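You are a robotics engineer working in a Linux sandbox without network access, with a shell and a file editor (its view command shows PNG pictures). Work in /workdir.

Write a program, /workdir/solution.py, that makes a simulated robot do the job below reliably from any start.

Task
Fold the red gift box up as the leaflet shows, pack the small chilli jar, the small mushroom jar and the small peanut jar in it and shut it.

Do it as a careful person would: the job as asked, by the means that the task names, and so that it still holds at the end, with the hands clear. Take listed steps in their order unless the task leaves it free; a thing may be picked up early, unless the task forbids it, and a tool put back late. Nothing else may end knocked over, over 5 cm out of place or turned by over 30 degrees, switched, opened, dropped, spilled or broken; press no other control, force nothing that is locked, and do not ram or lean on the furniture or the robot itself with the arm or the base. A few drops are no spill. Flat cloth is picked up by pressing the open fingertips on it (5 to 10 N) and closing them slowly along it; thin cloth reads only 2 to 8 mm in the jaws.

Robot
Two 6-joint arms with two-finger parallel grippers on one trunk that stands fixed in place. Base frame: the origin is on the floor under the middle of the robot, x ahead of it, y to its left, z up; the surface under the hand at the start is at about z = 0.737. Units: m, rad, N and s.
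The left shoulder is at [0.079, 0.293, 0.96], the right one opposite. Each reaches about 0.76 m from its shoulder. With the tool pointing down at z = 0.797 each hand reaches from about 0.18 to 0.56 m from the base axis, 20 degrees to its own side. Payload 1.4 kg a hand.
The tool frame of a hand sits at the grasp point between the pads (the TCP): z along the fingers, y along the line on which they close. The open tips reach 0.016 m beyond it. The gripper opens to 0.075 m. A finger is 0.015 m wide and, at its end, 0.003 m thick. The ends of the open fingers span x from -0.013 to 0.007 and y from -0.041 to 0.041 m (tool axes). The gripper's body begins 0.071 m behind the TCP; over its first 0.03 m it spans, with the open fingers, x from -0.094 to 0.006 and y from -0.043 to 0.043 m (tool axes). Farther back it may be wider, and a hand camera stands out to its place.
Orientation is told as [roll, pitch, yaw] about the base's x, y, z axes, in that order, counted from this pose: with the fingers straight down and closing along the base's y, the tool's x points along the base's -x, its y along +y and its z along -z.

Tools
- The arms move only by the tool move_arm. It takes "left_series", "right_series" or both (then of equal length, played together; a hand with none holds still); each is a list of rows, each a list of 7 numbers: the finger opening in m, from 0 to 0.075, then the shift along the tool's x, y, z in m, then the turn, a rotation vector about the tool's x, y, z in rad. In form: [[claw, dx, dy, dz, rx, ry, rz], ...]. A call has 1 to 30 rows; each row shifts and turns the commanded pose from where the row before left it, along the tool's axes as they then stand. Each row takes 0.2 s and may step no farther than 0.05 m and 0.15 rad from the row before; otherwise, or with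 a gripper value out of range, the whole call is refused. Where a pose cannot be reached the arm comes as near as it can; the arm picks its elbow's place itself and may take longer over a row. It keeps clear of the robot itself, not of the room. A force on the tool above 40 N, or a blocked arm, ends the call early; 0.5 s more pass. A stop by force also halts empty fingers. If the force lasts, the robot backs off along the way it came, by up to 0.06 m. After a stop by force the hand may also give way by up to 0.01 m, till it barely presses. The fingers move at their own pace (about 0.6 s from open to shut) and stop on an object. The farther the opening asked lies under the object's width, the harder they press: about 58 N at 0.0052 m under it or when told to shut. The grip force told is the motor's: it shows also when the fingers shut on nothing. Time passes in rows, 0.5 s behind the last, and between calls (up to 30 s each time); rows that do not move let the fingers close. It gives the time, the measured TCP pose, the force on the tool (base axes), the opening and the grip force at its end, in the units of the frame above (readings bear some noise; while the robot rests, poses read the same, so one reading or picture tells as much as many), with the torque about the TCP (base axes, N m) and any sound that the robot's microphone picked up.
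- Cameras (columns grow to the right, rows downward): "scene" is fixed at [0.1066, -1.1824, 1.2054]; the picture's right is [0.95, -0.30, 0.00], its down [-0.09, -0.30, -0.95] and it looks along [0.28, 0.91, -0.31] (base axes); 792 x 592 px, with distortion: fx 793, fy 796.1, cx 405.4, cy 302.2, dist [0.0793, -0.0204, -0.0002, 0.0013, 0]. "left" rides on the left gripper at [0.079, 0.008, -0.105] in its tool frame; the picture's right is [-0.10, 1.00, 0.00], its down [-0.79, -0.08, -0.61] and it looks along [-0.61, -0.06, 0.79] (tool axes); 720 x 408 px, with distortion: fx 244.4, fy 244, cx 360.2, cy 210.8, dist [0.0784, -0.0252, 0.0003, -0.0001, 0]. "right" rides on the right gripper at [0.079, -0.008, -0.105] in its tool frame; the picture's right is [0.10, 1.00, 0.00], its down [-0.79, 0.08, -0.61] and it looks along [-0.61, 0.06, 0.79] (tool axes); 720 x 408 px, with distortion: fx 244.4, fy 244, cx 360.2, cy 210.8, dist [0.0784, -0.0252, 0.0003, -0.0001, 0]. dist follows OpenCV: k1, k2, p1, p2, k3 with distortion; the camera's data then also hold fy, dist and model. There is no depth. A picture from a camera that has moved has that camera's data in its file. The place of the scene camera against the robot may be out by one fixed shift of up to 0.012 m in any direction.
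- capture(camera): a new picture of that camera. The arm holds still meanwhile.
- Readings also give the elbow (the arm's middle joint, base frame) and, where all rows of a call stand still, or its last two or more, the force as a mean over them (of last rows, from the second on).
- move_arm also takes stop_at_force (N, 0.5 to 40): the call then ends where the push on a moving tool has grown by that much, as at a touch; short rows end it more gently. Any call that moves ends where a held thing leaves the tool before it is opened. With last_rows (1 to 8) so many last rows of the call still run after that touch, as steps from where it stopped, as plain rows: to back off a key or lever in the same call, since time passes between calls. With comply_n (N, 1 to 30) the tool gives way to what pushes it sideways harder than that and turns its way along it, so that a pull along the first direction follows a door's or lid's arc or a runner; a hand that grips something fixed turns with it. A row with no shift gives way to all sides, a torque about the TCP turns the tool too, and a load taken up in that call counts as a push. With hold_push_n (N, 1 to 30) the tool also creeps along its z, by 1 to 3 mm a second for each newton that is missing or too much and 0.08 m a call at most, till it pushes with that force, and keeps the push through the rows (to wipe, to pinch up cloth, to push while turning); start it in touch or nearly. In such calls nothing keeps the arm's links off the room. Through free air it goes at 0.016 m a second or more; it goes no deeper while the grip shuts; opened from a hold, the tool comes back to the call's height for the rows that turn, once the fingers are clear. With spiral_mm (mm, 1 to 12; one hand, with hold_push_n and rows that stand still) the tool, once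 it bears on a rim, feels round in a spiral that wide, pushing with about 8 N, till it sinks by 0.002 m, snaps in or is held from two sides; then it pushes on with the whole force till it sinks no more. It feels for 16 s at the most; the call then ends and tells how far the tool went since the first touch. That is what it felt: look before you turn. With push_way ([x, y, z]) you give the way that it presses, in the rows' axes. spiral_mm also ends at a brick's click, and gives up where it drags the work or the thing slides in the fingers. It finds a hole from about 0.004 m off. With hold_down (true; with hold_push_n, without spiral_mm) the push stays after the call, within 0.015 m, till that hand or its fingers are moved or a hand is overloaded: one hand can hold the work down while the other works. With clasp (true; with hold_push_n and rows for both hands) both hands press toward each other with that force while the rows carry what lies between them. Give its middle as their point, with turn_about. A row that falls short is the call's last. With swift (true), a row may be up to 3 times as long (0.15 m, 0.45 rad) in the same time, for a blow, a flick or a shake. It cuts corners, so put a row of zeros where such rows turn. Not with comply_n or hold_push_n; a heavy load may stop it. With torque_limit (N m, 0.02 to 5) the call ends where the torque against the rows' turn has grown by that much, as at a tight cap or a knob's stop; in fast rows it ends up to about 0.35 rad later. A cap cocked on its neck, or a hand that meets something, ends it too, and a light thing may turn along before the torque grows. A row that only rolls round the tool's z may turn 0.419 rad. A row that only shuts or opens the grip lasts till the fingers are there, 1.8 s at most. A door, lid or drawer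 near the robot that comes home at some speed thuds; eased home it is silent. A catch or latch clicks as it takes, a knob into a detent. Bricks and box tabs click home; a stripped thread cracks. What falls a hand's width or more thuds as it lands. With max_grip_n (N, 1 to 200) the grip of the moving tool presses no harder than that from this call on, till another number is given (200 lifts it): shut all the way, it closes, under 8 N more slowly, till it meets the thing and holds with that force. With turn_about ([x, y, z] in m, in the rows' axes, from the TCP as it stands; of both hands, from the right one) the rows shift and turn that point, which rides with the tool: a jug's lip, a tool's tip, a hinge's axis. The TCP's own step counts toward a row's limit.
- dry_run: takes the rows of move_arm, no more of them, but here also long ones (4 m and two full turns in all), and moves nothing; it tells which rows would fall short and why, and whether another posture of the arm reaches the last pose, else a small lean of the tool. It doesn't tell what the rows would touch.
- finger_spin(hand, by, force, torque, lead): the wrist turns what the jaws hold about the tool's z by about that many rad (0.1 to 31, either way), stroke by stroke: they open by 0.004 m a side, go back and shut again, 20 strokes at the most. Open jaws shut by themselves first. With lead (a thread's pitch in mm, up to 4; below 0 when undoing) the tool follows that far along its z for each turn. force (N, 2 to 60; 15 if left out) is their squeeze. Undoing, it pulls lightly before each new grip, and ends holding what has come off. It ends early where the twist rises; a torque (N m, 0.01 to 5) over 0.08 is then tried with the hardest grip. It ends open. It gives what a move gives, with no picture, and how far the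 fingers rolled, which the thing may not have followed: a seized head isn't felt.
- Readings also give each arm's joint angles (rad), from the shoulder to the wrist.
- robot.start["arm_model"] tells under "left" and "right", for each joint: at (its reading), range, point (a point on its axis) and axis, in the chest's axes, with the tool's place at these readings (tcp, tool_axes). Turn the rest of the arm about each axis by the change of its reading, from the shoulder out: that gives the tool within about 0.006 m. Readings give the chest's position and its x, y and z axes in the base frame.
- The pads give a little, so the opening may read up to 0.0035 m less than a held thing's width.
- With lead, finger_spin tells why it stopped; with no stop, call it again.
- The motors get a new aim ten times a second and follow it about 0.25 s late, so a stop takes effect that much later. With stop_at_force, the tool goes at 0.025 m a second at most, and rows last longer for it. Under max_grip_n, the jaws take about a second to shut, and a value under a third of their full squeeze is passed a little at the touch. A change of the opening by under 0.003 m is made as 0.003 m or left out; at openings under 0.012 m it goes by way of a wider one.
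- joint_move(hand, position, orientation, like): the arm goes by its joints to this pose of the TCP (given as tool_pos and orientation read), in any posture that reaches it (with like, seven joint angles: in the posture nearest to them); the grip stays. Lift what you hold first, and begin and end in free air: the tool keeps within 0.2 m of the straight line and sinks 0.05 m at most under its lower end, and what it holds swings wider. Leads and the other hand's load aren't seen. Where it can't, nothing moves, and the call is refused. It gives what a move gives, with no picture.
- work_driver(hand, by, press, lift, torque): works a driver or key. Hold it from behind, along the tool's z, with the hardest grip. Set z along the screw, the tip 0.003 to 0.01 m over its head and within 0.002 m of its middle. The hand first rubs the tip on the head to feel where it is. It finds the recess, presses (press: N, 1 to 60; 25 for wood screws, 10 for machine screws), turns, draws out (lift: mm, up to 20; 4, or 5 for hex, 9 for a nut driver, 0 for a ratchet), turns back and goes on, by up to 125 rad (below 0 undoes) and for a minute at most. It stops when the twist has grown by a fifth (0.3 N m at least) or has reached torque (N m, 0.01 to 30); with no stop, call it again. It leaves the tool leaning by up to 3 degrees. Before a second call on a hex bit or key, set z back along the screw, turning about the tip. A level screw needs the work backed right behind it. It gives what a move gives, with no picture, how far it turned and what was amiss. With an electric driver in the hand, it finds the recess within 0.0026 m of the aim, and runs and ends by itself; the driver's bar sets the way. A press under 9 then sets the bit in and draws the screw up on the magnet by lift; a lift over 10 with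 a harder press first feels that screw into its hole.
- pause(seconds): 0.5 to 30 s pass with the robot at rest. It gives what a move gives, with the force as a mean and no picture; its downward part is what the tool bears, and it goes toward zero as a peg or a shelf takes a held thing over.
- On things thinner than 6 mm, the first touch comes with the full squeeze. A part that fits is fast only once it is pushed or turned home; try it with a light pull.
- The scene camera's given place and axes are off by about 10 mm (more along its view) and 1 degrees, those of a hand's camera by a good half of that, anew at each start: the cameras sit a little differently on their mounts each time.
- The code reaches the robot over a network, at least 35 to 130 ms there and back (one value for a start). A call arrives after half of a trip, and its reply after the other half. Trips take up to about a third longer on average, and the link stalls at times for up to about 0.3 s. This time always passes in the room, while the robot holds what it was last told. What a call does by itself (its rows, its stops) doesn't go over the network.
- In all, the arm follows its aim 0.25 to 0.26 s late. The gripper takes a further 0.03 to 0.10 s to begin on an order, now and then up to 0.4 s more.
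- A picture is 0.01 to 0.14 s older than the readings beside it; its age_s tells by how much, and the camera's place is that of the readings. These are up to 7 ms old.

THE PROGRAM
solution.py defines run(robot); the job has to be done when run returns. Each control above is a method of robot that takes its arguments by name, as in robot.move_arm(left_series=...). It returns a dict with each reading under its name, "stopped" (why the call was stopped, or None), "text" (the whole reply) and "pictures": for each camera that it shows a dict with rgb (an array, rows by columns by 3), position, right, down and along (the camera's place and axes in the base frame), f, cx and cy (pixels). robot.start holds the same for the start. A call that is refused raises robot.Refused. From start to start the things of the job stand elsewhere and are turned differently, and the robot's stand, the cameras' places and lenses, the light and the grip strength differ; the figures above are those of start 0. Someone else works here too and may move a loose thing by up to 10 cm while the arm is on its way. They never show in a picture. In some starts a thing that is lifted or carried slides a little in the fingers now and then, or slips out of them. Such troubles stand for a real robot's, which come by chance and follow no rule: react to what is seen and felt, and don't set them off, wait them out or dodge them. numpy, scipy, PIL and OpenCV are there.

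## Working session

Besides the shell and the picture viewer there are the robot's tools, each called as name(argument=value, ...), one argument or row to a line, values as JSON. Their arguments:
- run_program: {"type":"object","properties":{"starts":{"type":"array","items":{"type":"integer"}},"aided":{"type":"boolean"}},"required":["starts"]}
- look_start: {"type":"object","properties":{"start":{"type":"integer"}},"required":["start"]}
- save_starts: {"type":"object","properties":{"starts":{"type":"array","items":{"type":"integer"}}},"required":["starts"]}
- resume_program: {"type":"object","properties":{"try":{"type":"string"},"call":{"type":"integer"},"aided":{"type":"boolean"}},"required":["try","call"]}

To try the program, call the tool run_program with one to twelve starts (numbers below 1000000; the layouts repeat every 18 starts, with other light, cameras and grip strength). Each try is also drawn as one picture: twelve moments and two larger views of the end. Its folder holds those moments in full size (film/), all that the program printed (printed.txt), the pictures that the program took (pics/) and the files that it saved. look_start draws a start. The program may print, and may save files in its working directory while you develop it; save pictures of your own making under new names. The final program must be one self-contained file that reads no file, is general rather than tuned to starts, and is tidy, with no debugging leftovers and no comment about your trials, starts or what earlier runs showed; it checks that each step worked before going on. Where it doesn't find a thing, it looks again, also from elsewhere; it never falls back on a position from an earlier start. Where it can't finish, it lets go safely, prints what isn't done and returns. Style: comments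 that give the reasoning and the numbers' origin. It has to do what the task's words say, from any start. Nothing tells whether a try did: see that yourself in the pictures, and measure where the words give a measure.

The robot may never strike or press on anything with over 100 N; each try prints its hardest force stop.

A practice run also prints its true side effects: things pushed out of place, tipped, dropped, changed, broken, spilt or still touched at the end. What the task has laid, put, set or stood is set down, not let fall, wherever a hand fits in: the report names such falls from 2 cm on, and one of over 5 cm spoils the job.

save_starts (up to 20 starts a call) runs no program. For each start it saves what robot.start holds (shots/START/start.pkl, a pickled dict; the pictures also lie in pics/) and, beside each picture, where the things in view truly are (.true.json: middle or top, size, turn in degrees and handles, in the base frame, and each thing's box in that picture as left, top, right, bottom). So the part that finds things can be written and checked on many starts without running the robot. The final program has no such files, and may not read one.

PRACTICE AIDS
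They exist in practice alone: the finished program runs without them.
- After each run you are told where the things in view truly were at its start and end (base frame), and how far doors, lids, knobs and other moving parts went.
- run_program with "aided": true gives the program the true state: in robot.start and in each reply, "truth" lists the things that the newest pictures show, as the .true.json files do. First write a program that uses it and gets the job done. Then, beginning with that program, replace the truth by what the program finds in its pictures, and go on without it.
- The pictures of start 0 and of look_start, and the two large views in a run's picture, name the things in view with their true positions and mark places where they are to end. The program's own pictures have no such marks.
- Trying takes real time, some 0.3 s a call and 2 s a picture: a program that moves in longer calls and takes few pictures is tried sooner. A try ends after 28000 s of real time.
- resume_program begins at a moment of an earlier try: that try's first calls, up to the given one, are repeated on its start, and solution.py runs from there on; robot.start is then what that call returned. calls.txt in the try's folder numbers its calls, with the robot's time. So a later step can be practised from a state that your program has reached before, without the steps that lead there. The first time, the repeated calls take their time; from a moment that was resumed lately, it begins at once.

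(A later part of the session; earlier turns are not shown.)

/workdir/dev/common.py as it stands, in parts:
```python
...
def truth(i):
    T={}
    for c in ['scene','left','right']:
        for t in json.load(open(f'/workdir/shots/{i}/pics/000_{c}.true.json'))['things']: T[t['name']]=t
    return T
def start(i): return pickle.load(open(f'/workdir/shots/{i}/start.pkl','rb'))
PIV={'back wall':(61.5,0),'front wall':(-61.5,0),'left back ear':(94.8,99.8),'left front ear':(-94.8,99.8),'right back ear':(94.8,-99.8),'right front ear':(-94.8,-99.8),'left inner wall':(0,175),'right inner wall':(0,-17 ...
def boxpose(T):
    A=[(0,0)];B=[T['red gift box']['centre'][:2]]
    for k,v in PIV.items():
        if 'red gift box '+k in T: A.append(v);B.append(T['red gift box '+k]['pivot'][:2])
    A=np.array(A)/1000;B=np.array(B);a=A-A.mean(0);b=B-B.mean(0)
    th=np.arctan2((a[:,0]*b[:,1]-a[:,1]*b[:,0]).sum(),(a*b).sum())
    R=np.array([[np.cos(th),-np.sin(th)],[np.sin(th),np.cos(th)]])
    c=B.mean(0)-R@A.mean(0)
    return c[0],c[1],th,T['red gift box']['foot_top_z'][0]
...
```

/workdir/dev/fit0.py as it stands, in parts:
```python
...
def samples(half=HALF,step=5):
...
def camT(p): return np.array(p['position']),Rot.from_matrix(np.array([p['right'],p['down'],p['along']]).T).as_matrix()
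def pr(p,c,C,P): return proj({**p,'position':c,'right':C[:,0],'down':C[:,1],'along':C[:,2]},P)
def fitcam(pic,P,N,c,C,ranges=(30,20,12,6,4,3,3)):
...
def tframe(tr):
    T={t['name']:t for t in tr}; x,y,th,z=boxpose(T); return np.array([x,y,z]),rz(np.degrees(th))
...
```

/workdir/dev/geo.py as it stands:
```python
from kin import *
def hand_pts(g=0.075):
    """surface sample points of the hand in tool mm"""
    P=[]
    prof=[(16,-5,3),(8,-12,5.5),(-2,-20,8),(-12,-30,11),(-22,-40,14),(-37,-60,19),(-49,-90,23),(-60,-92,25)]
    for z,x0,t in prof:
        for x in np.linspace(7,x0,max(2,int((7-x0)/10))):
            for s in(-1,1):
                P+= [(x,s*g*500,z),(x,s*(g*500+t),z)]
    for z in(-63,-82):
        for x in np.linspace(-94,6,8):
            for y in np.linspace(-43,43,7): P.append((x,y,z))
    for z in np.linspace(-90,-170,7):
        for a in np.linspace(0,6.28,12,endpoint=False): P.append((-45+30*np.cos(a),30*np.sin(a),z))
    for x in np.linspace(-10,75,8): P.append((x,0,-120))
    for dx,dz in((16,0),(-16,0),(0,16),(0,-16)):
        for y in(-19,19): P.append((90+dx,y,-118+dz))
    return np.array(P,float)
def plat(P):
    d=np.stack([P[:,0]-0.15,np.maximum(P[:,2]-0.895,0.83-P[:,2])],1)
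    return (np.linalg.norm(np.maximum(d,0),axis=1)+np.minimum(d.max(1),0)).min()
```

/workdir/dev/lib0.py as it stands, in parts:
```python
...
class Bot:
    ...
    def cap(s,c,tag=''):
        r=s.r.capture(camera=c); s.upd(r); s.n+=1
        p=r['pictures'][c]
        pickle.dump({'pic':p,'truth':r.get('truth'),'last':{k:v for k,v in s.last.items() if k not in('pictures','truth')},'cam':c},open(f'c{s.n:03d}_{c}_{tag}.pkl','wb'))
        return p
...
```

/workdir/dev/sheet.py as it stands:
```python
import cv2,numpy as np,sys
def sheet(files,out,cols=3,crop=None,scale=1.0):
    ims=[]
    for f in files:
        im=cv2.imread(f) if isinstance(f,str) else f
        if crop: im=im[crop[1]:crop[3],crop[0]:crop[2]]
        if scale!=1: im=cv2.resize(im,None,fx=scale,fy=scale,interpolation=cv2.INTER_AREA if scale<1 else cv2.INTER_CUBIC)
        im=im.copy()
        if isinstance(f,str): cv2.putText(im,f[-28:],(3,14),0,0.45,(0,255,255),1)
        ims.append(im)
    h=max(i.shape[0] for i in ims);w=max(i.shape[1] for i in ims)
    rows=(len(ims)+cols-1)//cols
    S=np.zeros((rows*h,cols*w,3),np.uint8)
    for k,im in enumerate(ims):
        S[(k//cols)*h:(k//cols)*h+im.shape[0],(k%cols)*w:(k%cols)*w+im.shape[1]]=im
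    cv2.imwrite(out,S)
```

View /workdir/out/a.png

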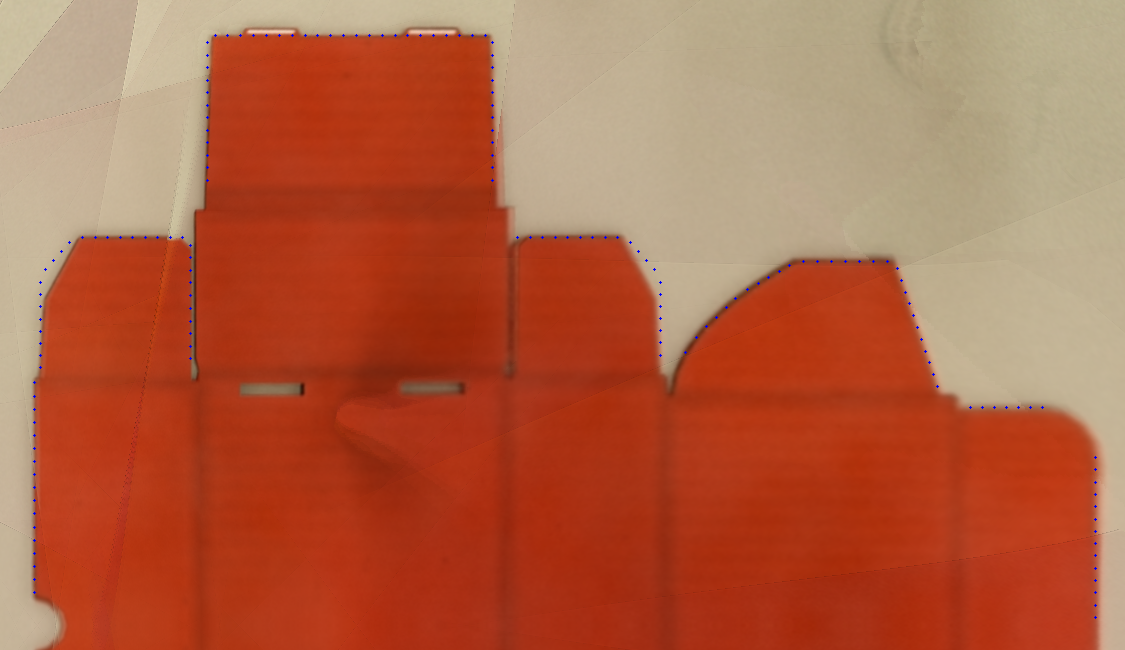

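```bash
cd /workdir && cat > dev/fit1.py <<'E'
from fit0 import *
np.set_printoptions(suppress=True,precision=2,linewidth=200)
HALF=[(-126.3,10),(-126.3,99.8),None,(-123.4,101),(-122,131),(-108.8,154.8),(-67,154.8),None,(-58.2,170),(-56,236),(-43,236),None,(-20,236),(20,236),None,(43,236),(56,236),(58.2,170),None,(67,154.8),(108.8,154.8),(122,131),(123.4,101),None,(133,106.5),(141,117.5),(156.5,132),(178,146),(217.5,146),(235.5,92.5),None,(245,87),(280,87),None,(299,68),(299,0)]
P,N=samples(HALF); D={}; res=np.zeros(len(P)); wt=np.zeros(len(P))
for run in sorted(glob.glob('/workdir/runs/018_*')):
    st=pickle.load(open(run+'/start.pkl','rb')); o,B=tframe(st['truth']); L=[]
    for f in sorted(glob.glob(run+'/c*.pkl')):
        d=pickle.load(open(f,'rb')); p=d['pic']; c0,C0=camT(p); W=o+P@B.T
        c,C,r,ok,H,tg=fitcam(p,W,N@B.T,c0,C0)
        if ok.sum()>90 and np.median(abs(r[ok]))<0.6:
            u=pr(p,c,C,W); t=pr(p,c,C,W+np.cross(N@B.T,[0,0,1])*1e-3)-u; t/=np.linalg.norm(t,axis=1)[:,None]; m=pr(p,c,C,W+N@B.T*1e-3)-u
            s=abs(m[:,0]*t[:,1]-m[:,1]*t[:,0]); k=ok&(abs(r)<1.5); res+=np.where(k,r*s,0); wt+=np.where(k,s*s,0)
            L.append(dict(f=f,h=d['cam'],c0=c0,C0=C0,c=c,C=C,H=H,last=d['last'],n=ok.sum(),e=np.median(abs(r[ok]))))
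    D[run]=(st,o,B,L); print(run,len(L),np.mean([l['e'] for l in L]))
pickle.dump(D,open('/workdir/out/cal.pkl','wb'))
n=len(P)//2; r=(res[:n]+res[n:])/(wt[:n]+wt[n:]+1e-9)
i=0
while i<n:
    j=i
    while j<n and np.allclose(N[j],N[i]): j+=1
    print((P[i,:2]*1000).round(),r[i:j][[0,(j-i)//2,-1]]); i=j
E
python3 dev/fit1.py
```

```text
/workdir/runs/018_start12 42 0.2570173682288375
/workdir/runs/018_start15 42 0.26088699583017766
/workdir/runs/018_start6 41 0.24220774111791404
/workdir/runs/018_start8 40 0.2642323096643877
[-126.   13.] [-0.19 -0.13 -0.27]
[-123.  104.] [0.55 0.26 0.01]
[-121.  134.] [-0.22 -0.11 -0.03]
[-106.  155.] [ 0.34  0.36 -0.05]
[-58. 173.] [ 0.29 -0.04 -0.31]
[-53. 236.] [-0.09 -0.07 -0.12]
[ 56. 233.] [-0.41  0.01  0.08]
[ 70. 155.] [0.31 0.44 0.33]
[110. 152.] [-0.47 -0.49 -0.62]
[122. 128.] [-0.57 -0.3  -0.34]
[135. 109.] [0.3  0.51 0.51]
[143. 120.] [0.58 0.59 0.2 ]
[159. 134.] [ 0.02  0.18 -0.26]
[181. 146.] [-0.13 -0.03 -0.22]
[218. 143.] [-0.17  0.22  0.25]
[248.  87.] [-0.79 -0.8  -0.95]
[299.  65.] [0.41 0.63 0.61]
```

```bash
cd /workdir && cat > dev/fit2.py <<'E'
from fit0 import *
from scipy.optimize import least_squares
np.set_printoptions(suppress=True,precision=2,linewidth=200)
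D=pickle.load(open('/workdir/out/cal.pkl','rb'))
def tau(K,q):
    p,R,P,A=K.fk(q)
    pts=[(P[1]+P[2])/2,(P[2]+P[3])/2,(P[3]+P[4])/2,p+R@[-0.04,0,-0.09]]; m=[1.3,1.0,0.6,0.9]; first=[1,2,3,5]
    t=np.zeros(6)
    for x,mm,f in zip(pts,m,first):
        for i in range(f+1): t[i]+=A[i]@np.cross(x-P[i],[0,0,-9.81*mm])
    return t
if __name__=='__main__':
 for run,(st,o,B,L) in D.items():
  for h in('left','right'):
    K=Kin(st,h); l=[x for x in L if x['h']==h and 'load' not in x['f']]
    q=[np.array(x['last'][h+'_joint angles'])[[0,1,3,4,5,6]] for x in l]
    Y=np.array([np.r_[x['c']-x['c0'],rv(x['C']@x['C0'].T)] for x in l])
    Js=[];qp=K.at
    for x,qq in zip(l,q):
        p,R,P,A=K.fk(qq); J=np.vstack([np.cross(A,x['c0']-P).T,A.T])
        M=np.zeros((6,6));M[:3,:3]=R;M[3:,3:]=R
        Bs=np.eye(6);Bs[:3,3:]=np.cross(np.eye(3),x['c0']-P[0]).T
        Js.append(dict(off=J,mount=M,flex=(J*tau(K,qq))[:,1:5],base=Bs,back=J*np.sign(qq-qp),gain=J*(qq-K.at))); qp=qq
    for keys in(['mount'],['mount','off'],['mount','off','flex'],['mount','off','base'],['mount','off','back'],['mount','off','gain'],['mount','off','flex','back','base']):
        pri=dict(off=[.03]*6,mount=[.004]*3+[.01]*3,flex=[.01]*4,base=[.005]*3+[.01]*3,back=[.01]*6,gain=[.02]*6)
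        sg=np.concatenate([pri[k] for k in keys]); A=np.diag(1/sg**2);b=0;JJ=[]
        for x,j,y in zip(l,Js,Y):
            J=np.hstack([j[k] for k in keys]); W=np.linalg.inv(np.linalg.inv(x['H'])+np.diag([.0005]*3+[.002]*3)**2); A=A+J.T@W@J;b=b+J.T@W@y;JJ.append(J)
        v=np.linalg.solve(A,b); r=np.array([y-J@v for y,J in zip(Y,JJ)])
        tip=np.array([rr[:3]+np.cross(rr[3:],np.array(x['last'][h+'_tool_pos'])-x['c0']) for rr,x in zip(r,l)])
        print(run[-7:],h[0],'+'.join(keys).ljust(28),'tip rms mm',np.sqrt((tip**2).mean(0))*1000,'rot',np.degrees(np.sqrt((r[:,3:]**2).mean(0))), (np.r_[v[:3]*1000,np.degrees(v[3:])].round(1) if keys==['mount','off','flex'] else ''))
  if 'start15' in run: break
E
python3 dev/fit2.py
```

```text
start12 l mount                        tip rms mm [2.04 3.11 2.46] rot [0.55 0.69 0.29] 
start12 l mount+off                    tip rms mm [2.01 2.46 2.2 ] rot [0.27 0.38 0.27] 
start12 l mount+off+flex               tip rms mm [2.16 2.28 1.94] rot [0.23 0.4  0.26] [-1.3  4.5 -1.6  0.  -0.1  0.4  0.1  0.4 -1.3  0.4 -0.5 -5.3  0.   0.2  0.5 -0.3]
start12 l mount+off+base               tip rms mm [0.92 1.59 1.58] rot [0.19 0.3  0.25] 
start12 l mount+off+back               tip rms mm [1.88 2.06 2.11] rot [0.26 0.39 0.23] 
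start12 l mount+off+gain               tip rms mm [1.56 1.83 2.07] rot [0.25 0.42 0.27] 
start12 l mount+off+flex+back+base     tip rms mm [0.89 1.03 1.1 ] rot [0.18 0.21 0.21] 
start12 r mount                        tip rms mm [3.42 5.13 4.7 ] rot [1.92 1.84 1.  ] 
start12 r mount+off                    tip rms mm [2.8  4.18 3.66] rot [0.27 0.27 0.28] 
start12 r mount+off+flex               tip rms mm [2.26 3.93 2.57] rot [0.31 0.45 0.28] [-2.9 -2.1  3.2 -0.8  0.6 -0.2 -0.2  3.5 -3.9  3.8  0.5 -2.4 -0.1  0.3  0.4 -0.6]
start12 r mount+off+base               tip rms mm [0.73 2.03 1.21] rot [0.22 0.25 0.22] 
start12 r mount+off+back               tip rms mm [2.43 3.15 2.98] rot [0.24 0.38 0.33] 
start12 r mount+off+gain               tip rms mm [1.72 2.45 2.48] rot [0.22 0.44 0.41] 
start12 r mount+off+flex+back+base     tip rms mm [0.85 1.45 0.96] rot [0.22 0.2  0.17] 
start15 l mount                        tip rms mm [2.86 4.04 3.06] rot [1.41 1.27 0.76] 
start15 l mount+off                    tip rms mm [2.38 2.96 1.92] rot [0.24 0.23 0.2 ] 
start15 l mount+off+flex               tip rms mm [1.87 2.53 1.62] rot [0.24 0.32 0.22] [-1.5  0.5 -4.3 -0.9 -0.2 -0.2  0.1  0.6 -1.   2.2  2.   1.4  0.  -0.1  0.7 -1.1]
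start15 l mount+off+base               tip rms mm [0.73 1.59 1.33] rot [0.22 0.22 0.17] 
start15 l mount+off+back               tip rms mm [2.07 2.29 1.64] rot [0.29 0.24 0.23] 
start15 l mount+off+gain               tip rms mm [1.5  1.93 1.7 ] rot [0.25 0.31 0.27] 
start15 l mount+off+flex+back+base     tip rms mm [0.49 1.15 0.91] rot [0.26 0.21 0.17] 
start15 r mount                        tip rms mm [1.27 3.28 1.95] rot [0.72 0.6  0.34] 
start15 r mount+off                    tip rms mm [1.5  2.67 1.38] rot [0.24 0.27 0.28] 
start15 r mount+off+flex               tip rms mm [1.44 2.56 1.22] rot [0.27 0.29 0.28] [-0.9 -5.7  6.5  0.1  0.3  0.1 -0.3  0.3 -0.6  0.5 -0.6 -1.1  0.   0.1  0.4 -0.1]
start15 r mount+off+base               tip rms mm [1.26 2.15 1.21] rot [0.26 0.26 0.26] 
start15 r mount+off+back               tip rms mm [1.42 2.43 1.17] rot [0.24 0.28 0.27] 
start15 r mount+off+gain               tip rms mm [1.28 1.92 1.14] rot [0.26 0.29 0.33] 
start15 r mount+off+flex+back+base     tip rms mm [1.21 1.97 0.96] rot [0.27 0.23 0.21] 
```

```bash
cd /workdir && cat > dev/fit3.py <<'E'
from fit2 import *
pri=dict(off=[.04]*6,mount=[.004]*3+[.01]*3,flex=[.01]*4,bt=[.005]*3,br=[.01]*3,back=[.01]*6,gain=[.02]*6,sin=[.02]*12,sin2=[.02]*12,link=[.003]*18,scale=[.01])
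def model(K,x,q,qp,v):
    dq=v.get('off',0)+np.r_[0,v.get('flex',np.zeros(4)),0]*x['tau']+v.get('back',0)*np.sign(q-qp)+v.get('gain',0)*(q-K.at)
    if 'sin' in v: dq=dq+v['sin'][:6]*np.sin(q)+v['sin'][6:]*np.cos(q)
    if 'sin2' in v: dq=dq+v['sin2'][:6]*np.sin(2*q)+v['sin2'][6:]*np.cos(2*q)
    p0,R0_=x['fk']; pt=K.pt.copy()
    if 'link' in v: K.pt=pt+v['link'].reshape(6,3)
    p,R=K.fk(q+dq)[:2]; K.pt=pt
    m=v['mount']; c=p+R@(R0_.T@(x['c0']-p0)+m[:3]); C=R@ex(m[3:])@R0_.T@x['C0']
    Q=ex(v.get('br',np.zeros(3))); c=K.pt[0]+Q@(c-K.pt[0])+v.get('bt',0); C=Q@C
    c=c+v.get('scale',0)*(c-x['o'])
    return np.r_[x['c']-c,rv(x['C']@C.T)]
def fit(run,h,keys):
    st,o,B,L=D[run]; K=Kin(st,h); l=[x for x in L if x['h']==h and 'load' not in x['f']]
    q=[np.array(x['last'][h+'_joint angles'])[[0,1,3,4,5,6]] for x in l]
    for x,qq in zip(l,q): x['tau']=tau(K,qq); x['fk']=K.fk(qq)[:2]; x['o']=o; x['W']=np.linalg.cholesky(np.linalg.inv(np.linalg.inv(x['H'])+np.diag([.0005]*3+[.001]*3)**2)).T
    sg=np.concatenate([pri[k] for k in keys]); un=lambda z:dict(zip(keys,np.split(z*sg,np.cumsum([len(pri[k]) for k in keys]))))
    R=lambda z:[model(K,x,qq,qp,un(z)) for x,qq,qp in zip(l,q,[K.at]+q)]
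    s=least_squares(lambda z:np.r_[np.concatenate([x['W']@r for x,r in zip(l,R(z))]),z],sg*0,max_nfev=6)
    tip=np.array([rr[:3]+np.cross(rr[3:],x['fk'][0]-x['c0']) for rr,x in zip(R(s.x),l)])
    return 2*s.cost,np.sqrt((tip**2).mean(0))*1000,un(s.x)
if __name__=='__main__':
  for keys in [k.split('+') for k in sys.argv[2:]]:
    r=[fit(run,h,['mount','off']+keys) for run in D for h in('left','right')]
    print(keys,'cost',np.round([x[0] for x in r]),'tip',np.mean([x[1] for x in r],0))
    if sys.argv[1]=='v':
        for x in r: print('  ',' '.join(k+str((v*1000).round(0).astype(int)) for k,v in x[2].items()))
E
time python3 dev/fit3.py q scale bt br flex back gain sin sin2 link; python3 dev/fit3.py v bt+flex
```

```text
['scale'] cost [ 581. 1552.  727.  481. 1797.  659.  700.  324.] tip [2.41 2.63 1.94]
['bt'] cost [466. 460. 399. 422. 620. 469. 469. 317.] tip [1.16 1.9  1.44]
['br'] cost [ 583. 1543.  760.  451. 1421.  482.  696.  311.] tip [2.09 2.95 2.06]
['flex'] cost [ 626. 1232.  648.  478. 1206.  420.  742.  288.] tip [1.91 2.79 1.71]
['back'] cost [ 628. 1217.  668.  379. 1385.  474.  691.  274.] tip [1.95 2.58 1.92]
['gain'] cost [ 594.  952.  552.  374. 1178.  408.  621.  288.] tip [1.65 2.32 1.75]
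['sin'] cost [ 507.  919.  448.  366. 1009.  409.  491.  275.] tip [1.64 2.22 1.6 ]
['sin2'] cost [ 476.  926.  435.  371. 1020.  431.  459.  271.] tip [1.65 2.22 1.61]
['link'] cost [362. 432. 284. 328. 504. 389. 375. 264.] tip [1.02 1.5  1.13]
['bt', 'flex'] cost [292. 386. 264. 362. 443. 376. 361. 258.] tip [1.04 1.74 1.2 ]
   mount[ 0  5 -4  5 -3  3] off[  -9  -21   -2   -1   -8 -107] bt[ 4 -8 -1] flex[ 1  5  8 -4]
   mount[  1   0   2 -11   7  -3] off[  1 -13   6  57   7 -38] bt[17  4 -2] flex[1 2 8 4]
   mount[  0   1  -8 -15  -5  -3] off[  4 -13   5  23  32  26] bt[ 8 -5  0] flex[  1   2   9 -11]
   mount[ 0 -5  6  3  5  2] off[ -5 -15  15   0 -12 -20] bt[6 3 1] flex[1 2 5 5]
   mount[ 2 -5  2 -6 -2  0] off[ -6 -17   8  27  31  59] bt[14 -5  1] flex[  1   5   8 -19]
   mount[ 1 -2 -6 -4 -2  1] off[-13  -7   1 -32 -47 -18] bt[-4 -2  2] flex[1 2 7 4]
   mount[-8  1  6 -4  2 -3] off[ 10 -15  11  -2  61  16] bt[ 5 -7  2] flex[  1   2   9 -10]
   mount[  1  -1   1  -5 -10   2] off[ -3 -31  22 -15   1  29] bt[ 1  3 -2] flex[1 1 5 6]
real	0m28.189s
user	0m27.245s
sys	0m0.074s
```

```bash
cd /workdir && python3 - <<'E'
import re
s=open('dev/fit3.py').read()
s=s.replace("scale=[.01])","scale=[.01],off2=[.04]*6,play=[.01]*4,lin=[.02]*9)")
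s=s.replace("p,R=K.fk(q+dq)[:2]; K.pt=pt","dq=dq+np.r_[0,v.get('play',np.zeros(4)),0]*np.tanh(x['tau']/0.1); p,R=K.fk(q+dq)[:2]\n    if 'off2' in v: p=K.fk(q+dq+v['off2'])[0]\n    if 'lin' in v: p=p+v['lin'].reshape(3,3)@(p0-x['o'])\n    K.pt=pt")
open('dev/fit3.py','w').write(s)
E
python3 dev/fit3.py v off2+flex; python3 dev/fit3.py q bt+flex+off2 bt+flex+back bt+flex+play bt+flex+br bt+flex+scale bt+flex+gain bt+flex+sin2 link+flex bt+flex+lin
```

```text
['off2', 'flex'] cost [ 508. 1156.  598.  465.  899.  397.  616.  266.] tip [1.64 2.59 1.84]
   mount[ 0  3 -2  4 -2  4] off[  -9    0   -9    0   -8 -106] off2[ 14   0  -8   0   5 -24] flex[ 0  3  8 -4]
   mount[ -2  -1   5 -14   8  -2] off[ -5  32 -13  38  10 -43] off2[ -2   6 -39  12  -5 -13] flex[-1  4 10 -3]
   mount[  0   1  -3 -16  -4  -2] off[ 3  3  4 16 34 27] off2[ -4 -11 -10   2  -4  11] flex[  1   0  13 -17]
   mount[-1 -5  7  2  5  2] off[ -7   2  -1   4 -10 -22] off2[  3  -1  -5   0   2 -18] flex[0 2 6 0]
   mount[ 1 -6  9 -8  0  0] off[-14   5   3  11  28  51] off2[ 16 -15 -17  -8  31   7] flex[  0   5  17 -31]
   mount[ 1 -2 -8 -5 -1  0] off[-14 -17   0 -18 -47 -19] off2[ 2 -2 14 -4 -6 -3] flex[2 1 5 3]
   mount[-8  1 11 -4  4 -2] off[ 8 -2  6  1 61 15] off2[ 13 -11  -3  -8   8   1] flex[  0   1  10 -17]
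   mount[  0  -1   2  -5 -10   2] off[ -3 -11   1  -9   1  28] off2[ 4 -4  9 -2 -2 -5] flex[1 1 4 5]
['bt', 'flex', 'off2'] cost [277. 355. 239. 349. 405. 362. 334. 243.] tip [1.07 1.66 1.06]
['bt', 'flex', 'back'] cost [228. 254. 235. 257. 405. 268. 243. 201.] tip [1.08 1.54 1.17]
['bt', 'flex', 'play'] cost [273. 367. 240. 354. 440. 374. 322. 255.] tip [1.06 1.72 1.21]
['bt', 'flex', 'br'] cost [254. 278. 193. 282. 254. 226. 279. 228.] tip [1.02 1.67 1.1 ]
['bt', 'flex', 'scale'] cost [289. 370. 241. 335. 416. 372. 322. 257.] tip [1.12 1.61 1.23]
['bt', 'flex', 'gain'] cost [266. 298. 218. 283. 431. 336. 301. 220.] tip [0.99 1.64 1.19]
['bt', 'flex', 'sin2'] cost [232. 264. 193. 264. 369. 312. 274. 198.] tip [1.01 1.6  1.13]
['link', 'flex'] cost [295. 405. 239. 307. 428. 354. 313. 233.] tip [0.99 1.52 1.16]
['bt', 'flex', 'lin'] cost [236. 309. 210. 279. 306. 327. 275. 219.] tip [0.99 1.39 1.04]
```

```bash
cd /workdir && python3 dev/fit3.py v bt+flex+br+back; python3 dev/fit3.py q bt+flex+br+back+scale bt+flex+br+back+sin2 bt+flex+br+back+play  bt+flex+br+back+link
```

```text
['bt', 'flex', 'br', 'back'] cost [178. 163. 169. 196. 216. 158. 167. 165.] tip [1.06 1.51 1.05]
   mount[ 1  5 -5  4 -3  3] off[  -6   -7    1    1  -14 -103] bt[ 4 -7 -1] flex[1 2 7 5] br[  4 -10   0] back[-3  0  1  1 -1  0]
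   mount[  2   0   1 -13   6  -2] off[  2  13  -6  55   0 -34] bt[17  3 -1] flex[ 1  2  6 12] br[ -3 -15   0] back[-3 -1 -1  1 -1  0]
   mount[  0   1  -9 -14  -5  -3] off[ 6 -1  6 24 28 31] bt[ 9 -4 -1] flex[1 1 7 8] br[ -1 -13   0] back[-1  0 -2 -2  0  0]
   mount[ 1 -5  5  2  5  3] off[ -5  16   6  -2 -17 -19] bt[5 2 2] flex[ 1  2  5 16] br[  2 -17   0] back[-3 -1 -1  0  0  0]
   mount[ 2 -4  1 -7  0 -1] off[-1  7 19 32 22 66] bt[15 -4 -1] flex[ 1  2  4 13] br[ -1 -30   0] back[-1  0  0  0  0  1]
   mount[ 2 -2 -7 -6 -3  1] off[-12   4  -2 -33 -55 -14] bt[-3 -2  3] flex[ 1  2  4 13] br[ -6 -13  -1] back[-2 -1  0  0  0  0]
   mount[-8  1  7 -4  1 -3] off[12  4  6  2 57 20] bt[ 6 -6  2] flex[ 1  2 11 14] br[ -7 -17  -1] back[-3  0  0  0  0  1]
   mount[  2  -1   0  -6 -12   3] off[ -3 -15  12 -16  -4  31] bt[ 1  2 -1] flex[1 1 4 7] br[-5 -6  0] back[-3  0  0  1 -1  0]
['bt', 'flex', 'br', 'back', 'scale'] cost [178. 161. 163. 192. 209. 158. 162. 165.] tip [1.08 1.45 1.05]
['bt', 'flex', 'br', 'back', 'sin2'] cost [149. 135. 113. 168. 171. 136. 140. 141.] tip [1.01 1.49 1.  ]
['bt', 'flex', 'br', 'back', 'play'] cost [161. 156. 157. 193. 209. 157. 149. 160.] tip [1.08 1.51 1.04]
['bt', 'flex', 'br', 'back', 'link'] cost [167. 157. 154. 180. 198. 155. 157. 154.] tip [1.   1.38 1.01]
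```

```bash
cd /workdir && cat > dev/fit4.py <<'E'
from fit3 import *
HALF=[(-126.3,10),(-126.3,99.8),None,(-123.4,101),(-122,131),(-108.8,154.8),(-67,154.8),None,(-58.2,170),(-56,236),(-43,236),None,(-20,236),(20,236),None,(43,236),(56,236),(58.2,170),None,(67,154.8),(108.8,154.8),(122,131),(123.4,101),None,(133,106.5),(141,117.5),(156.5,132),(178,146),(217.5,146),(235.5,92.5),None,(245,87),(280,87),None,(299,68),(299,0)]
P,N=samples(HALF); n=len(P)//2; cols=[];i=0;lab=[]
while i<n:
    j=i
    while j<n and np.allclose(N[j],N[i]): j+=1
    for t in(np.linspace(1,0,j-i),np.linspace(0,1,j-i)):
        c=np.zeros(n);c[i:j]=t;cols.append(np.r_[c,c])
    lab.append(((P[i,:2]*1000).round(),(P[j-1,:2]*1000).round()));i=j
O=np.array(cols).T; m=O.shape[1]
keys=['mount','off','bt']; sh=['flex','back']; ns=10
NP=m+1+ns+4*(30+4); A=np.zeros((NP,NP));b=np.zeros(NP);cost=0
A[np.arange(m),np.arange(m)]+=1/2**2;A[m,m]+=1; A[m+1:m+1+ns,m+1:m+1+ns]+=np.eye(ns)/0.01**2
s0=dict(flex=np.array([1,2,6,11])/1000,back=np.array([-2.5,0,0,0,0,0])/1000); rows=[]
for ri,run in enumerate(D):
    st,o,B,L=D[run]; k0=m+1+ns+ri*34; A[k0+30:k0+34,k0+30:k0+34]+=np.diag(1/np.array([.0003,.0003,.0003,.002])**2)
    for hi,h in enumerate(('left','right')):
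        v=fit(run,h,keys+['flex','back'])[2]; v.update(s0); K=Kin(st,h); l=[x for x in L if x['h']==h and 'load' not in x['f']]
        sg=np.concatenate([pri[k] for k in keys]); sg[-3:]=.01; z0=np.concatenate([v[k] for k in keys]); k1=k0+hi*15
        A[k1:k1+15,k1:k1+15]+=np.diag(1/sg**2); b[k1:k1+15]-=z0/sg**2; qp=K.at
        for x in l:
            q=np.array(x['last'][h+'_joint angles'])[[0,1,3,4,5,6]]; e=model(K,x,q,qp,v); M=[]
            for k in sh+keys:
                for d in np.eye(len(v[k]))*1e-5: M.append((e-model(K,x,q,qp,{**v,k:v[k]+d}))/1e-5)
            qp=q; M=np.array(M).T; p=pickle.load(open(x['f'],'rb'))['pic']; W=o+P@B.T; Nw=N@B.T
            c,C,r,ok,H,tg=fitcam(p,W,Nw,x['c'],x['C'],(3,)); c,C=x['c'],x['C']
            u=pr(p,c,C,W); t=pr(p,c,C,W+np.cross(Nw,[0,0,1])*1e-3)-u; nn=np.c_[t[:,1],-t[:,0]]; nn/=np.linalg.norm(nn,axis=1)[:,None]; s=((pr(p,c,C,W+Nw*1e-3)-u)*nn).sum(1); nn*=np.sign(s)[:,None]; s=abs(s)
            r=((tg-u)*nn).sum(1); Jc=np.stack([((pr(p,c+d[:3],ex(d[3:])@C,W)-u)*nn).sum(1)/1e-5 for d in np.eye(6)*1e-5],1)
            Jb=np.stack([((pr(p,c,C,o+d[:3]+(W-o)@ex([0,0,d[3]]).T)-u)*nn).sum(1)/1e-5 for d in np.eye(4)*1e-5],1)
            J=np.zeros((len(P),NP)); J[:,:m]=O*s[:,None]; J[:,m]=1; J[:,m+1:m+1+ns]=Jc@M[:,:ns]; J[:,k1:k1+15]=Jc@M[:,ns:]; J[:,k0+30:k0+34]=Jb
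            ok&=abs(r)<1.2; y=(r+Jc@e)[ok];J=J[ok];Jc=Jc[ok]
            S=np.linalg.inv(np.eye(ok.sum())*0.6**2+Jc@np.diag([.0003]*3+[.0015]*3)**2@Jc.T); A+=J.T@S@J; b+=J.T@S@y; rows.append((y,J,s[ok]))
z=np.linalg.solve(A,b); sd=np.sqrt(np.diag(np.linalg.inv(A)))
for i,l in enumerate(lab): print(*l,z[2*i:2*i+2],sd[2*i])
print('bias',z[m],'flex',(z[m+1:m+5]+s0['flex'])*1000,'back',(z[m+5:m+11]+s0['back'])*1000)
print('px rms',np.sqrt(np.mean(np.concatenate([y-J@z for y,J,s in rows])**2)),'mm median',np.median(abs(np.concatenate([(y-J@z)/s for y,J,s in rows]))))
E
time python3 dev/fit4.py
```

```text
[-126.   13.] [-126.   97.] [1.06 1.07] 0.45260489211200583
[-123.  104.] [-122.  128.] [1.91 1.34] 0.45327168015263364
[-121.  134.] [-110.  152.] [1.83 1.99] 0.40279963592018436
[-106.  155.] [-70. 155.] [2.96 2.81] 0.08995326980316
[-58. 173.] [-56. 233.] [1.58 0.71] 0.4494548173263943
[-53. 236.] [ 53. 236.] [2.59 2.42] 0.11571125014670404
[ 56. 233.] [ 58. 173.] [-0.87 -0.23] 0.44983294387685174
[ 70. 155.] [106. 155.] [2.58 2.51] 0.08470468066111496
[110. 152.] [121. 134.] [0.32 0.16] 0.4000566535081639
[122. 128.] [123. 104.] [-0.41 -0.17] 0.4520586119681655
[135. 109.] [139. 115.] [1.03 1.21] 0.36608094042967887
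[143. 120.] [154. 130.] [1.63 1.32] 0.31009746918995545
[159. 134.] [175. 144.] [1.43 1.16] 0.24988478215056562
[181. 146.] [214. 146.] [1.82 1.83] 0.08529457276758355
[218. 143.] [235.  95.] [2.01 2.67] 0.4392786319008331
[248.  87.] [277.  87.] [0.37 0.25] 0.07772030730634974
[299.  65.] [299.   3.] [4.6  4.66] 0.470910291249027
bias -0.044162188357919845 flex [ 0.55  1.39  6.1  -2.76] back [-1.44 -0.14 -0.05 -0.04  0.38 -0.41]
px rms 0.8582908188919087 mm median 0.892743950351264
real	0m7.171s
user	0m9.044s
sys	0m0.266s
```

```bash
cd /workdir && python3 - <<'E'
import sys; sys.path.insert(0,'dev')
from common import *
for i in (6,8,12,15,0,1):
    T=truth(i); s=start(i)
    d=lambda a,b:round(1000*np.linalg.norm(np.subtract(T['red gift box '+a]['pivot'],T['red gift box '+b]['pivot'])),1) if 'red gift box '+a in T and 'red gift box '+b in T else None
    print(i,T['red gift box']['size'],d('left inner wall','right inner wall'),d('left lid wing','right front ear'),[(p['f'],p['cx'],p['cy'],p['dist'][0]) for p in s['pictures'].values()])
print(T['red gift box left inner wall'],T['red gift box left front ear'],T.get('red gift box lid'))
E
python3 - <<'E'
s=open('/workdir/dev/fit4.py').read()
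s=s.replace("NP=m+1+ns+4*(30+4);","NI=m+1+ns+4*(30+4);NP=NI+32;")
s=s.replace("            ok&=abs(r)<1.2","            k2=NI+(ri*2+hi)*4; J[:,k2:k2+4]=np.stack([((pr({**p,**d},c,C,W)-u)*nn).sum(1) for d in(dict(f=p['f']+1,fy=p['fy']+1),dict(cx=p['cx']+1),dict(cy=p['cy']+1),dict(dist=p['dist']+[.001,0,0,0,0]))],1)\n            ok&=abs(r)<1.2")
s+="print(z[NI:].reshape(8,4),sd[NI:NI+4])\n"
open('/workdir/dev/fit4.py','w').write(s)
E
python3 dev/fit4.py
```

```text
6 [0.206, 0.123, 0.003] 350.2 None [(793.0, 405.4, 302.2, np.float64(0.0793)), (244.4, 360.2, 210.8, np.float64(0.0784)), (244.4, 360.2, 210.8, np.float64(0.0784))]
8 [0.206, 0.123, 0.003] 350.2 None [(793.0, 405.4, 302.2, np.float64(0.0793)), (244.4, 360.2, 210.8, np.float64(0.0784)), (244.4, 360.2, 210.8, np.float64(0.0784))]
12 [0.206, 0.123, 0.003] 349.8 None [(793.0, 405.4, 302.2, np.float64(0.0793)), (244.4, 360.2, 210.8, np.float64(0.0784)), (244.4, 360.2, 210.8, np.float64(0.0784))]
15 [0.206, 0.123, 0.003] 350.2 None [(793.0, 405.4, 302.2, np.float64(0.0793)), (244.4, 360.2, 210.8, np.float64(0.0784)), (244.4, 360.2, 210.8, np.float64(0.0784))]
0 [0.206, 0.123, 0.003] 349.3 339.1 [(793.0, 405.4, 302.2, np.float64(0.0793)), (244.4, 360.2, 210.8, np.float64(0.0784)), (244.4, 360.2, 210.8, np.float64(0.0784))]
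1 [0.206, 0.123, 0.003] 350.2 None [(709.3, 405.4, 302.2, np.float64(0.0793)), (244.4, 360.2, 210.8, np.float64(0.0784)), (244.4, 360.2, 210.8, np.float64(0.0784))]
{'name': 'red gift box left inner wall', 'centre': [0.455, 0.245, 0.749], 'handles': [[0.464, 0.268, 0.749]], 'moves': 'turns', 'axis': [0.93, -0.37, 0.0], 'pivot': [0.443, 0.215, 0.749], 'now': 0.0, 'shut_open': [90.0, 0.0], 'box': [539, 155, 648, 228]} {'name': 'red gift box left front ear', 'centre': [0.34, 0.205, 0.749], 'handles': [[0.351, 0.224, 0.749]], 'moves': 'turns', 'axis': [0.93, -0.37, 0.0], 'pivot': [0.328, 0.18, 0.749], 'now': -0.0, 'shut_open': [90.0, 0.0], 'box': [581, 77, 655, 145]} None
[-126.   13.] [-126.   97.] [1.1  1.09] 0.45289331745149064
[-123.  104.] [-122.  128.] [1.95 1.37] 0.4535189516788612
[-121.  134.] [-110.  152.] [1.87 2.04] 0.4031073931229751
[-106.  155.] [-70. 155.] [3.06 2.94] 0.09113165717967334
[-58. 173.] [-56. 233.] [1.64 0.71] 0.4496348996464916
[-53. 236.] [ 53. 236.] [2.7 2.5] 0.11750734200034149
[ 56. 233.] [ 58. 173.] [-0.83 -0.2 ] 0.45034252051885254
[ 70. 155.] [106. 155.] [2.68 2.6 ] 0.08594573505439021
[110. 152.] [121. 134.] [0.37 0.22] 0.4003243721955922
[122. 128.] [123. 104.] [-0.38 -0.15] 0.4522739465138021
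[135. 109.] [139. 115.] [1.12 1.31] 0.36665967031394264
[143. 120.] [154. 130.] [1.73 1.42] 0.31053310474457535
[159. 134.] [175. 144.] [1.53 1.25] 0.2502223024602568
[181. 146.] [214. 146.] [1.88 1.88] 0.08827444273898737
[218. 143.] [235.  95.] [2.02 2.67] 0.44046390406834696
[248.  87.] [277.  87.] [0.42 0.29] 0.07902838649673442
[299.  65.] [299.   3.] [4.53 4.59] 0.4741993825496432
bias -0.07657291544976698 flex [ 0.56  1.35  6.64 -0.8 ] back [-1.43 -0.14 -0.09 -0.11  0.33 -0.38]
px rms 0.8350491203173054 mm median 0.861111314404653
[[-0.08 -0.49 -0.76  1.99]
 [ 0.69 -0.5   0.08  1.33]
 [-0.06 -0.31 -0.92  0.42]
 [ 0.48 -0.28 -0.26  0.79]
 [-0.91  0.03 -1.27  0.21]
 [ 0.34 -0.27 -0.1   1.97]
 [-0.09 -0.17 -0.58  0.51]
 [-0.12 -0.57 -0.13  0.09]] [0.21 0.11 0.2  0.67]
```

```bash
cd /workdir && python3 - <<'E'
import sys; sys.path.insert(0,'dev')
from fit2 import *
ims=[]
for run in list(D)[:2]:
  for h in('left','right'):
    S=[pickle.load(open(f,'rb'))['pic']['rgb'] for f in sorted(glob.glob(run+f'/c*{h}_.pkl'))[:8]]
    M=np.median(S,0).astype(np.uint8)
    ims.append(cv2.resize(M[165:245,260:460,::-1],None,fx=3,fy=3,interpolation=cv2.INTER_CUBIC))
sheet(ims,'out/a.png',cols=2)
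acc={}
for i in range(18):
    T=truth(i);x,y,th,z=boxpose(T)
    for k,t in T.items():
        if 'pivot' in t: acc.setdefault(k[13:].replace('left ','').replace('right ',''),[]).append(np.abs(np.r_[(np.array(t['centre'])-[x,y,z])@rz(np.degrees(th)),(np.array(t['pivot'])-[x,y,z])@rz(np.degrees(th)),(np.array(t['handles'][0])-[x,y,z])@rz(np.degrees(th))])*1000)
for k,v in acc.items(): print(k,len(v),np.mean(v,0).round(1))
E
```

```text
Traceback (most recent call last):
  File "<stdin>", line 14, in <module>
KeyError: 'handles'
```

View /workdir/out/a.png

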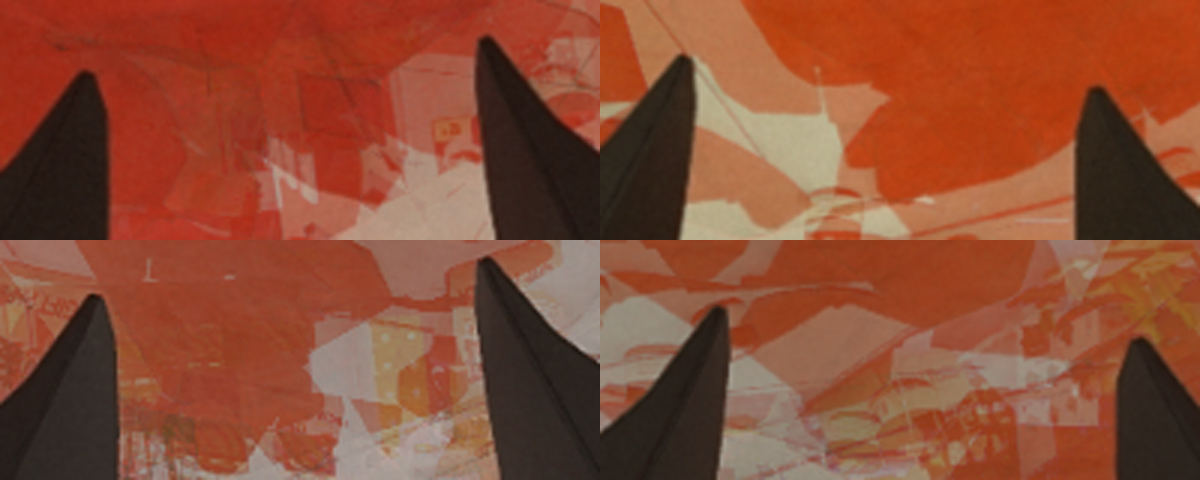

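```bash
cd /workdir && cat > dev/fit5.py <<'E'
from fit3 import *
def tips(S):
    M=np.percentile([s[150:240,250:470,0] for s in S],75,axis=0).astype(np.float32); M=cv2.resize(M,None,fx=4,fy=4,interpolation=cv2.INTER_CUBIC); out=[]
    for a in(0,440):
        m=M[:,a:a+440]; lo,hi=np.percentile(m,[3,60]); n,lab,st,_=cv2.connectedComponentsWithStats((m<(lo+hi)/2).astype(np.uint8))
        y,x=np.nonzero(lab==1+st[1:,4].argmax()); k=y<y.min()+10; out.append([(x[k].mean()+a+.5)/4-.5+250,(y[k].mean()+.5)/4-.5+150])
    return np.array(out)
if __name__=='__main__':
 for run in D:
  st,o,B,L=D[run]
  for h in('left','right'):
    pics=[pickle.load(open(f,'rb'))['pic'] for f in sorted(glob.glob(run+f'/c*{h}_.pkl'))[:8]]; u=tips([p['rgb'] for p in pics])
    v=fit(run,h,['mount','off','bt','flex','back'])[2]; x=[x for x in L if x['h']==h][0]; p0,R=x['fk']
    c=R.T@(x['c0']-p0); C=ex(v['mount'][3:])@R.T@x['C0']
    s=least_squares(lambda t:(pr(pics[0],c+v['mount'][:3],C,t+[[0,-.039,0],[0,.039,0]])-u).ravel(),np.zeros(3))
    tc=C.T@(s.x-c-v['mount'][:3])
    print(run[-7:],h,'tip',s.x*1000,'res',s.fun,'load z',np.array([(y['c']+y['C']@tc-o)[2]*1000 for y in L if y['h']==h and 'load' in y['f']]))
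E
python3 dev/fit5.py; python3 - <<'E'
import sys; sys.path.insert(0,'/workdir/dev')
from geo import *
acc={}
for i in range(18):
    T=truth(i);x,y,th,z=boxpose(T)
    for k,t in T.items():
        if 'pivot' in t and 'gift' in k: acc.setdefault(k[13:].replace('left ','').replace('right ',''),[]).append(np.abs(np.r_[(np.array(t['centre'])-[x,y,z])@rz(np.degrees(th)),(np.array(t['pivot'])-[x,y,z])@rz(np.degrees(th))])*1000)
for k,v in acc.items(): print(k,len(v),np.mean(v,0).round(1).tolist())
E
```

```text
start12 left tip [ 5.03  0.06 12.83] res [-0.01 -0.16  0.01  0.16] load z [4.36 4.4  4.43 4.26]
start12 right tip [ 5.39  0.14 12.43] res [ 0.02 -0.23 -0.02  0.24] load z [4.49 4.43 4.61 4.45]
start15 left tip [ 4.4  -0.69 13.81] res [-0.02 -0.26  0.02  0.26] load z [4.6  4.42 4.24 4.5 ]
start15 right tip [ 5.16 -0.19 13.54] res [ 0.04 -0.47 -0.04  0.48] load z [4.53 4.33 4.65 4.41]
_start6 left tip [ 5.31 -0.9  14.83] res [-0.03 -0.33  0.03  0.32] load z [4.31 4.18 4.2  4.35]
_start6 right tip [ 4.93  0.97 13.82] res [-0.03  0.39  0.03 -0.41] load z [4.56 4.68 4.58 4.71]
_start8 left tip [ 4.93  0.4  15.16] res [-0.02 -0.22  0.02  0.21] load z [4.21 4.1 ]
_start8 right tip [ 3.68  0.86 12.76] res [-0.02  0.26  0.02 -0.27] load z [4.53 4.45 4.57 4.53]
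back ear 27 [92.6, 127.5, 1.6, 94.8, 99.9, 1.6]
inner wall 29 [0.3, 207.1, 1.6, 0.2, 175.1, 1.6]
wall top 31 [0.3, 171.9, 1.6, 0.2, 168.2, 1.6]
outer wall 36 [0.2, 136.0, 1.6, 0.2, 103.3, 1.6]
lid wing 10 [187.3, 116.5, 1.6, 184.8, 92.1, 1.6]
front wall 14 [93.7, 0.2, 1.7, 61.6, 0.2, 1.7]
front ear 30 [92.8, 127.4, 1.6, 94.8, 99.9, 1.6]
back wall 15 [94.2, 0.3, 1.6, 61.4, 0.3, 1.6]
lid 6 [186.4, 0.3, 1.8, 126.5, 0.4, 1.8]
```

```bash
cd /workdir && python3 - <<'E'
import re
H="HALF=[(-126.4,11),(-126.4,99.8),None,(-124.2,101),(-122.6,133),(-109.4,157.7),(-67,157.7),None,(-58.6,171),(-56.3,238.6),(-44,238.6),None,(-20,238.6),(20,238.6),None,(44,238.6),(56.3,238.6),(58.6,171),None,(67,157.7),(109.4,157.7),(122.6,133),(124.2,101),None,(133,107),(141.5,119),(157,133.5),(180,147.9),(220.5,147.9),(239.3,92.5),None,(249,87.3),(285,87.3),None,(304.6,68),(304.6,0)]"
for f in('fit0','fit1','fit4'):
    s=open(f'dev/{f}.py').read(); s=re.sub(r'^HALF=.*$',H,s,flags=re.M); open(f'dev/{f}.py','w').write(s)
E
python3 dev/fit1.py >/dev/null; python3 dev/fit4.py | head -19; python3 dev/fit5.py;  python3 dev/fit3.py v bt+flex+back; python3 dev/fit3.py q bt bt+flex bt+flex+back+br; python3 dev/fit0.py >/dev/null
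```

```text
[-126.   14.] [-126.   97.] [0.38 0.37] 0.45239369862086865
[-124.  104.] [-123.  130.] [0.6  0.02] 0.45262514599991405
[-121.  136.] [-111.  155.] [-0.15 -0.32] 0.40580671914212907
[-106.  158.] [-70. 158.] [0.31 0.18] 0.08934465382675397
[-58. 174.] [-56. 236.] [ 0.55 -0.33] 0.44915177898623393
[-53. 239.] [ 53. 239.] [0.27 0.07] 0.11686936494202195
[ 56. 236.] [ 58. 174.] [-0.46  0.14] 0.44993405947574794
[ 70. 158.] [106. 158.] [-0.1  -0.11] 0.08620140039521927
[111. 155.] [121. 136.] [-0.76 -0.55] 0.4032116103661118
[123. 130.] [124. 104.] [-0.27 -0.18] 0.4518654020615322
[135. 109.] [140. 117.] [0.12 0.28] 0.3694640496530222
[144. 121.] [155. 131.] [0.49 0.28] 0.3094869979647141
[160. 135.] [177. 146.] [0.21 0.36] 0.24364201417387246
[183. 148.] [218. 148.] [0.15 0.11] 0.08718273254192693
[221. 145.] [238.  95.] [-0.52  0.1 ] 0.43983115910072645
[252.  87.] [282.  87.] [0.16 0.04] 0.0739853362088434
[305.  65.] [305.   3.] [0.1  0.14] 0.47354643133188135
bias -0.07607112353309782 flex [ 0.53  1.32  6.54 -0.82] back [-1.39 -0.13 -0.06 -0.13  0.37 -0.37]
px rms 0.8430926719394818 mm median 0.8804975608330691
start12 left tip [ 6.08  0.06 13.36] res [-0.01 -0.17  0.01  0.16] load z [5.11 5.   4.99 5.05]
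start12 right tip [ 5.99 -0.05 12.17] res [ 0.02 -0.26 -0.02  0.27] load z [5.41 5.21 5.38 5.21]
start15 left tip [ 5.64 -0.29 13.06] res [-0.02 -0.27  0.03  0.27] load z [5.5  5.21 5.18 5.43]
start15 right tip [ 6.4  -0.26 12.99] res [ 0.04 -0.51 -0.04  0.52] load z [5.34 5.05 5.29 5.13]
_start6 left tip [ 6.6  -0.33 14.54] res [-0.04 -0.51  0.04  0.49] load z [5.44 5.24 5.2  5.43]
_start6 right tip [ 5.5   0.7  12.91] res [-0.03  0.37  0.03 -0.38] load z [5.54 5.49 5.59 5.47]
_start8 left tip [ 5.66  0.38 12.74] res [-0.01 -0.11  0.01  0.1 ] load z [4.92 4.93]
_start8 right tip [ 5.21  0.58 13.35] res [-0.02  0.25  0.02 -0.26] load z [5.53 5.35 5.47 5.38]
['bt', 'flex', 'back'] cost [ 96. 150. 142.  98. 254. 162. 168.  67.] tip [0.49 0.68 0.55]
   mount[ 2  5 -4  4 -4  3] off[  -8   -4  -12    3  -11 -108] bt[ 2 -4  0] flex[ 0  3  7 -1] back[-2  0  1  1  0  0]
   mount[  2   0   0 -10   7  -3] off[  2  -9   3  61   5 -38] bt[16  1 -4] flex[ 1  0  8 -2] back[-2 -1 -1  0  0  0]
   mount[  1   2 -10 -14  -5  -3] off[ 5 -7  4 26 30 26] bt[ 8 -1 -1] flex[ 1  1  6 -5] back[-1  0 -1 -1  2 -1]
   mount[ 2 -5  4  5  5  3] off[ -4 -11  13   8 -13 -20] bt[ 5  0 -1] flex[ 1 -1  6  2] back[-2 -1 -1  0  0  0]
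   mount[ 4 -4  2 -3 -2 -1] off[-4 -5  0 32 31 58] bt[12 -2  2] flex[  0   3   9 -18] back[ 0  0  0 -1  1  0]
   mount[ 2 -2 -8 -3 -2  0] off[-14  -9   5 -30 -50 -20] bt[-6 -4  0] flex[1 0 6 1] back[-2 -1 -1 -1  0 -1]
   mount[-7  1  3 -6  3 -3] off[10 -4  4  0 60 16] bt[ 4 -5  1] flex[  0   2   4 -15] back[-2  0  0  0  0  0]
   mount[  3  -1   1  -4 -12   3] off[ -1 -10   5 -12  -3  29] bt[ 0 -2  0] flex[0 0 6 7] back[-2  0  0  0  0  0]
['bt'] cost [196. 255. 255. 163. 437. 297. 319. 137.] tip [0.77 0.87 0.71]
['bt', 'flex'] cost [123. 199. 163. 136. 272. 231. 228. 103.] tip [0.57 0.84 0.56]
['bt', 'flex', 'back', 'br'] cost [47. 68. 69. 35. 89. 59. 61. 54.] tip [0.38 0.55 0.35]
```

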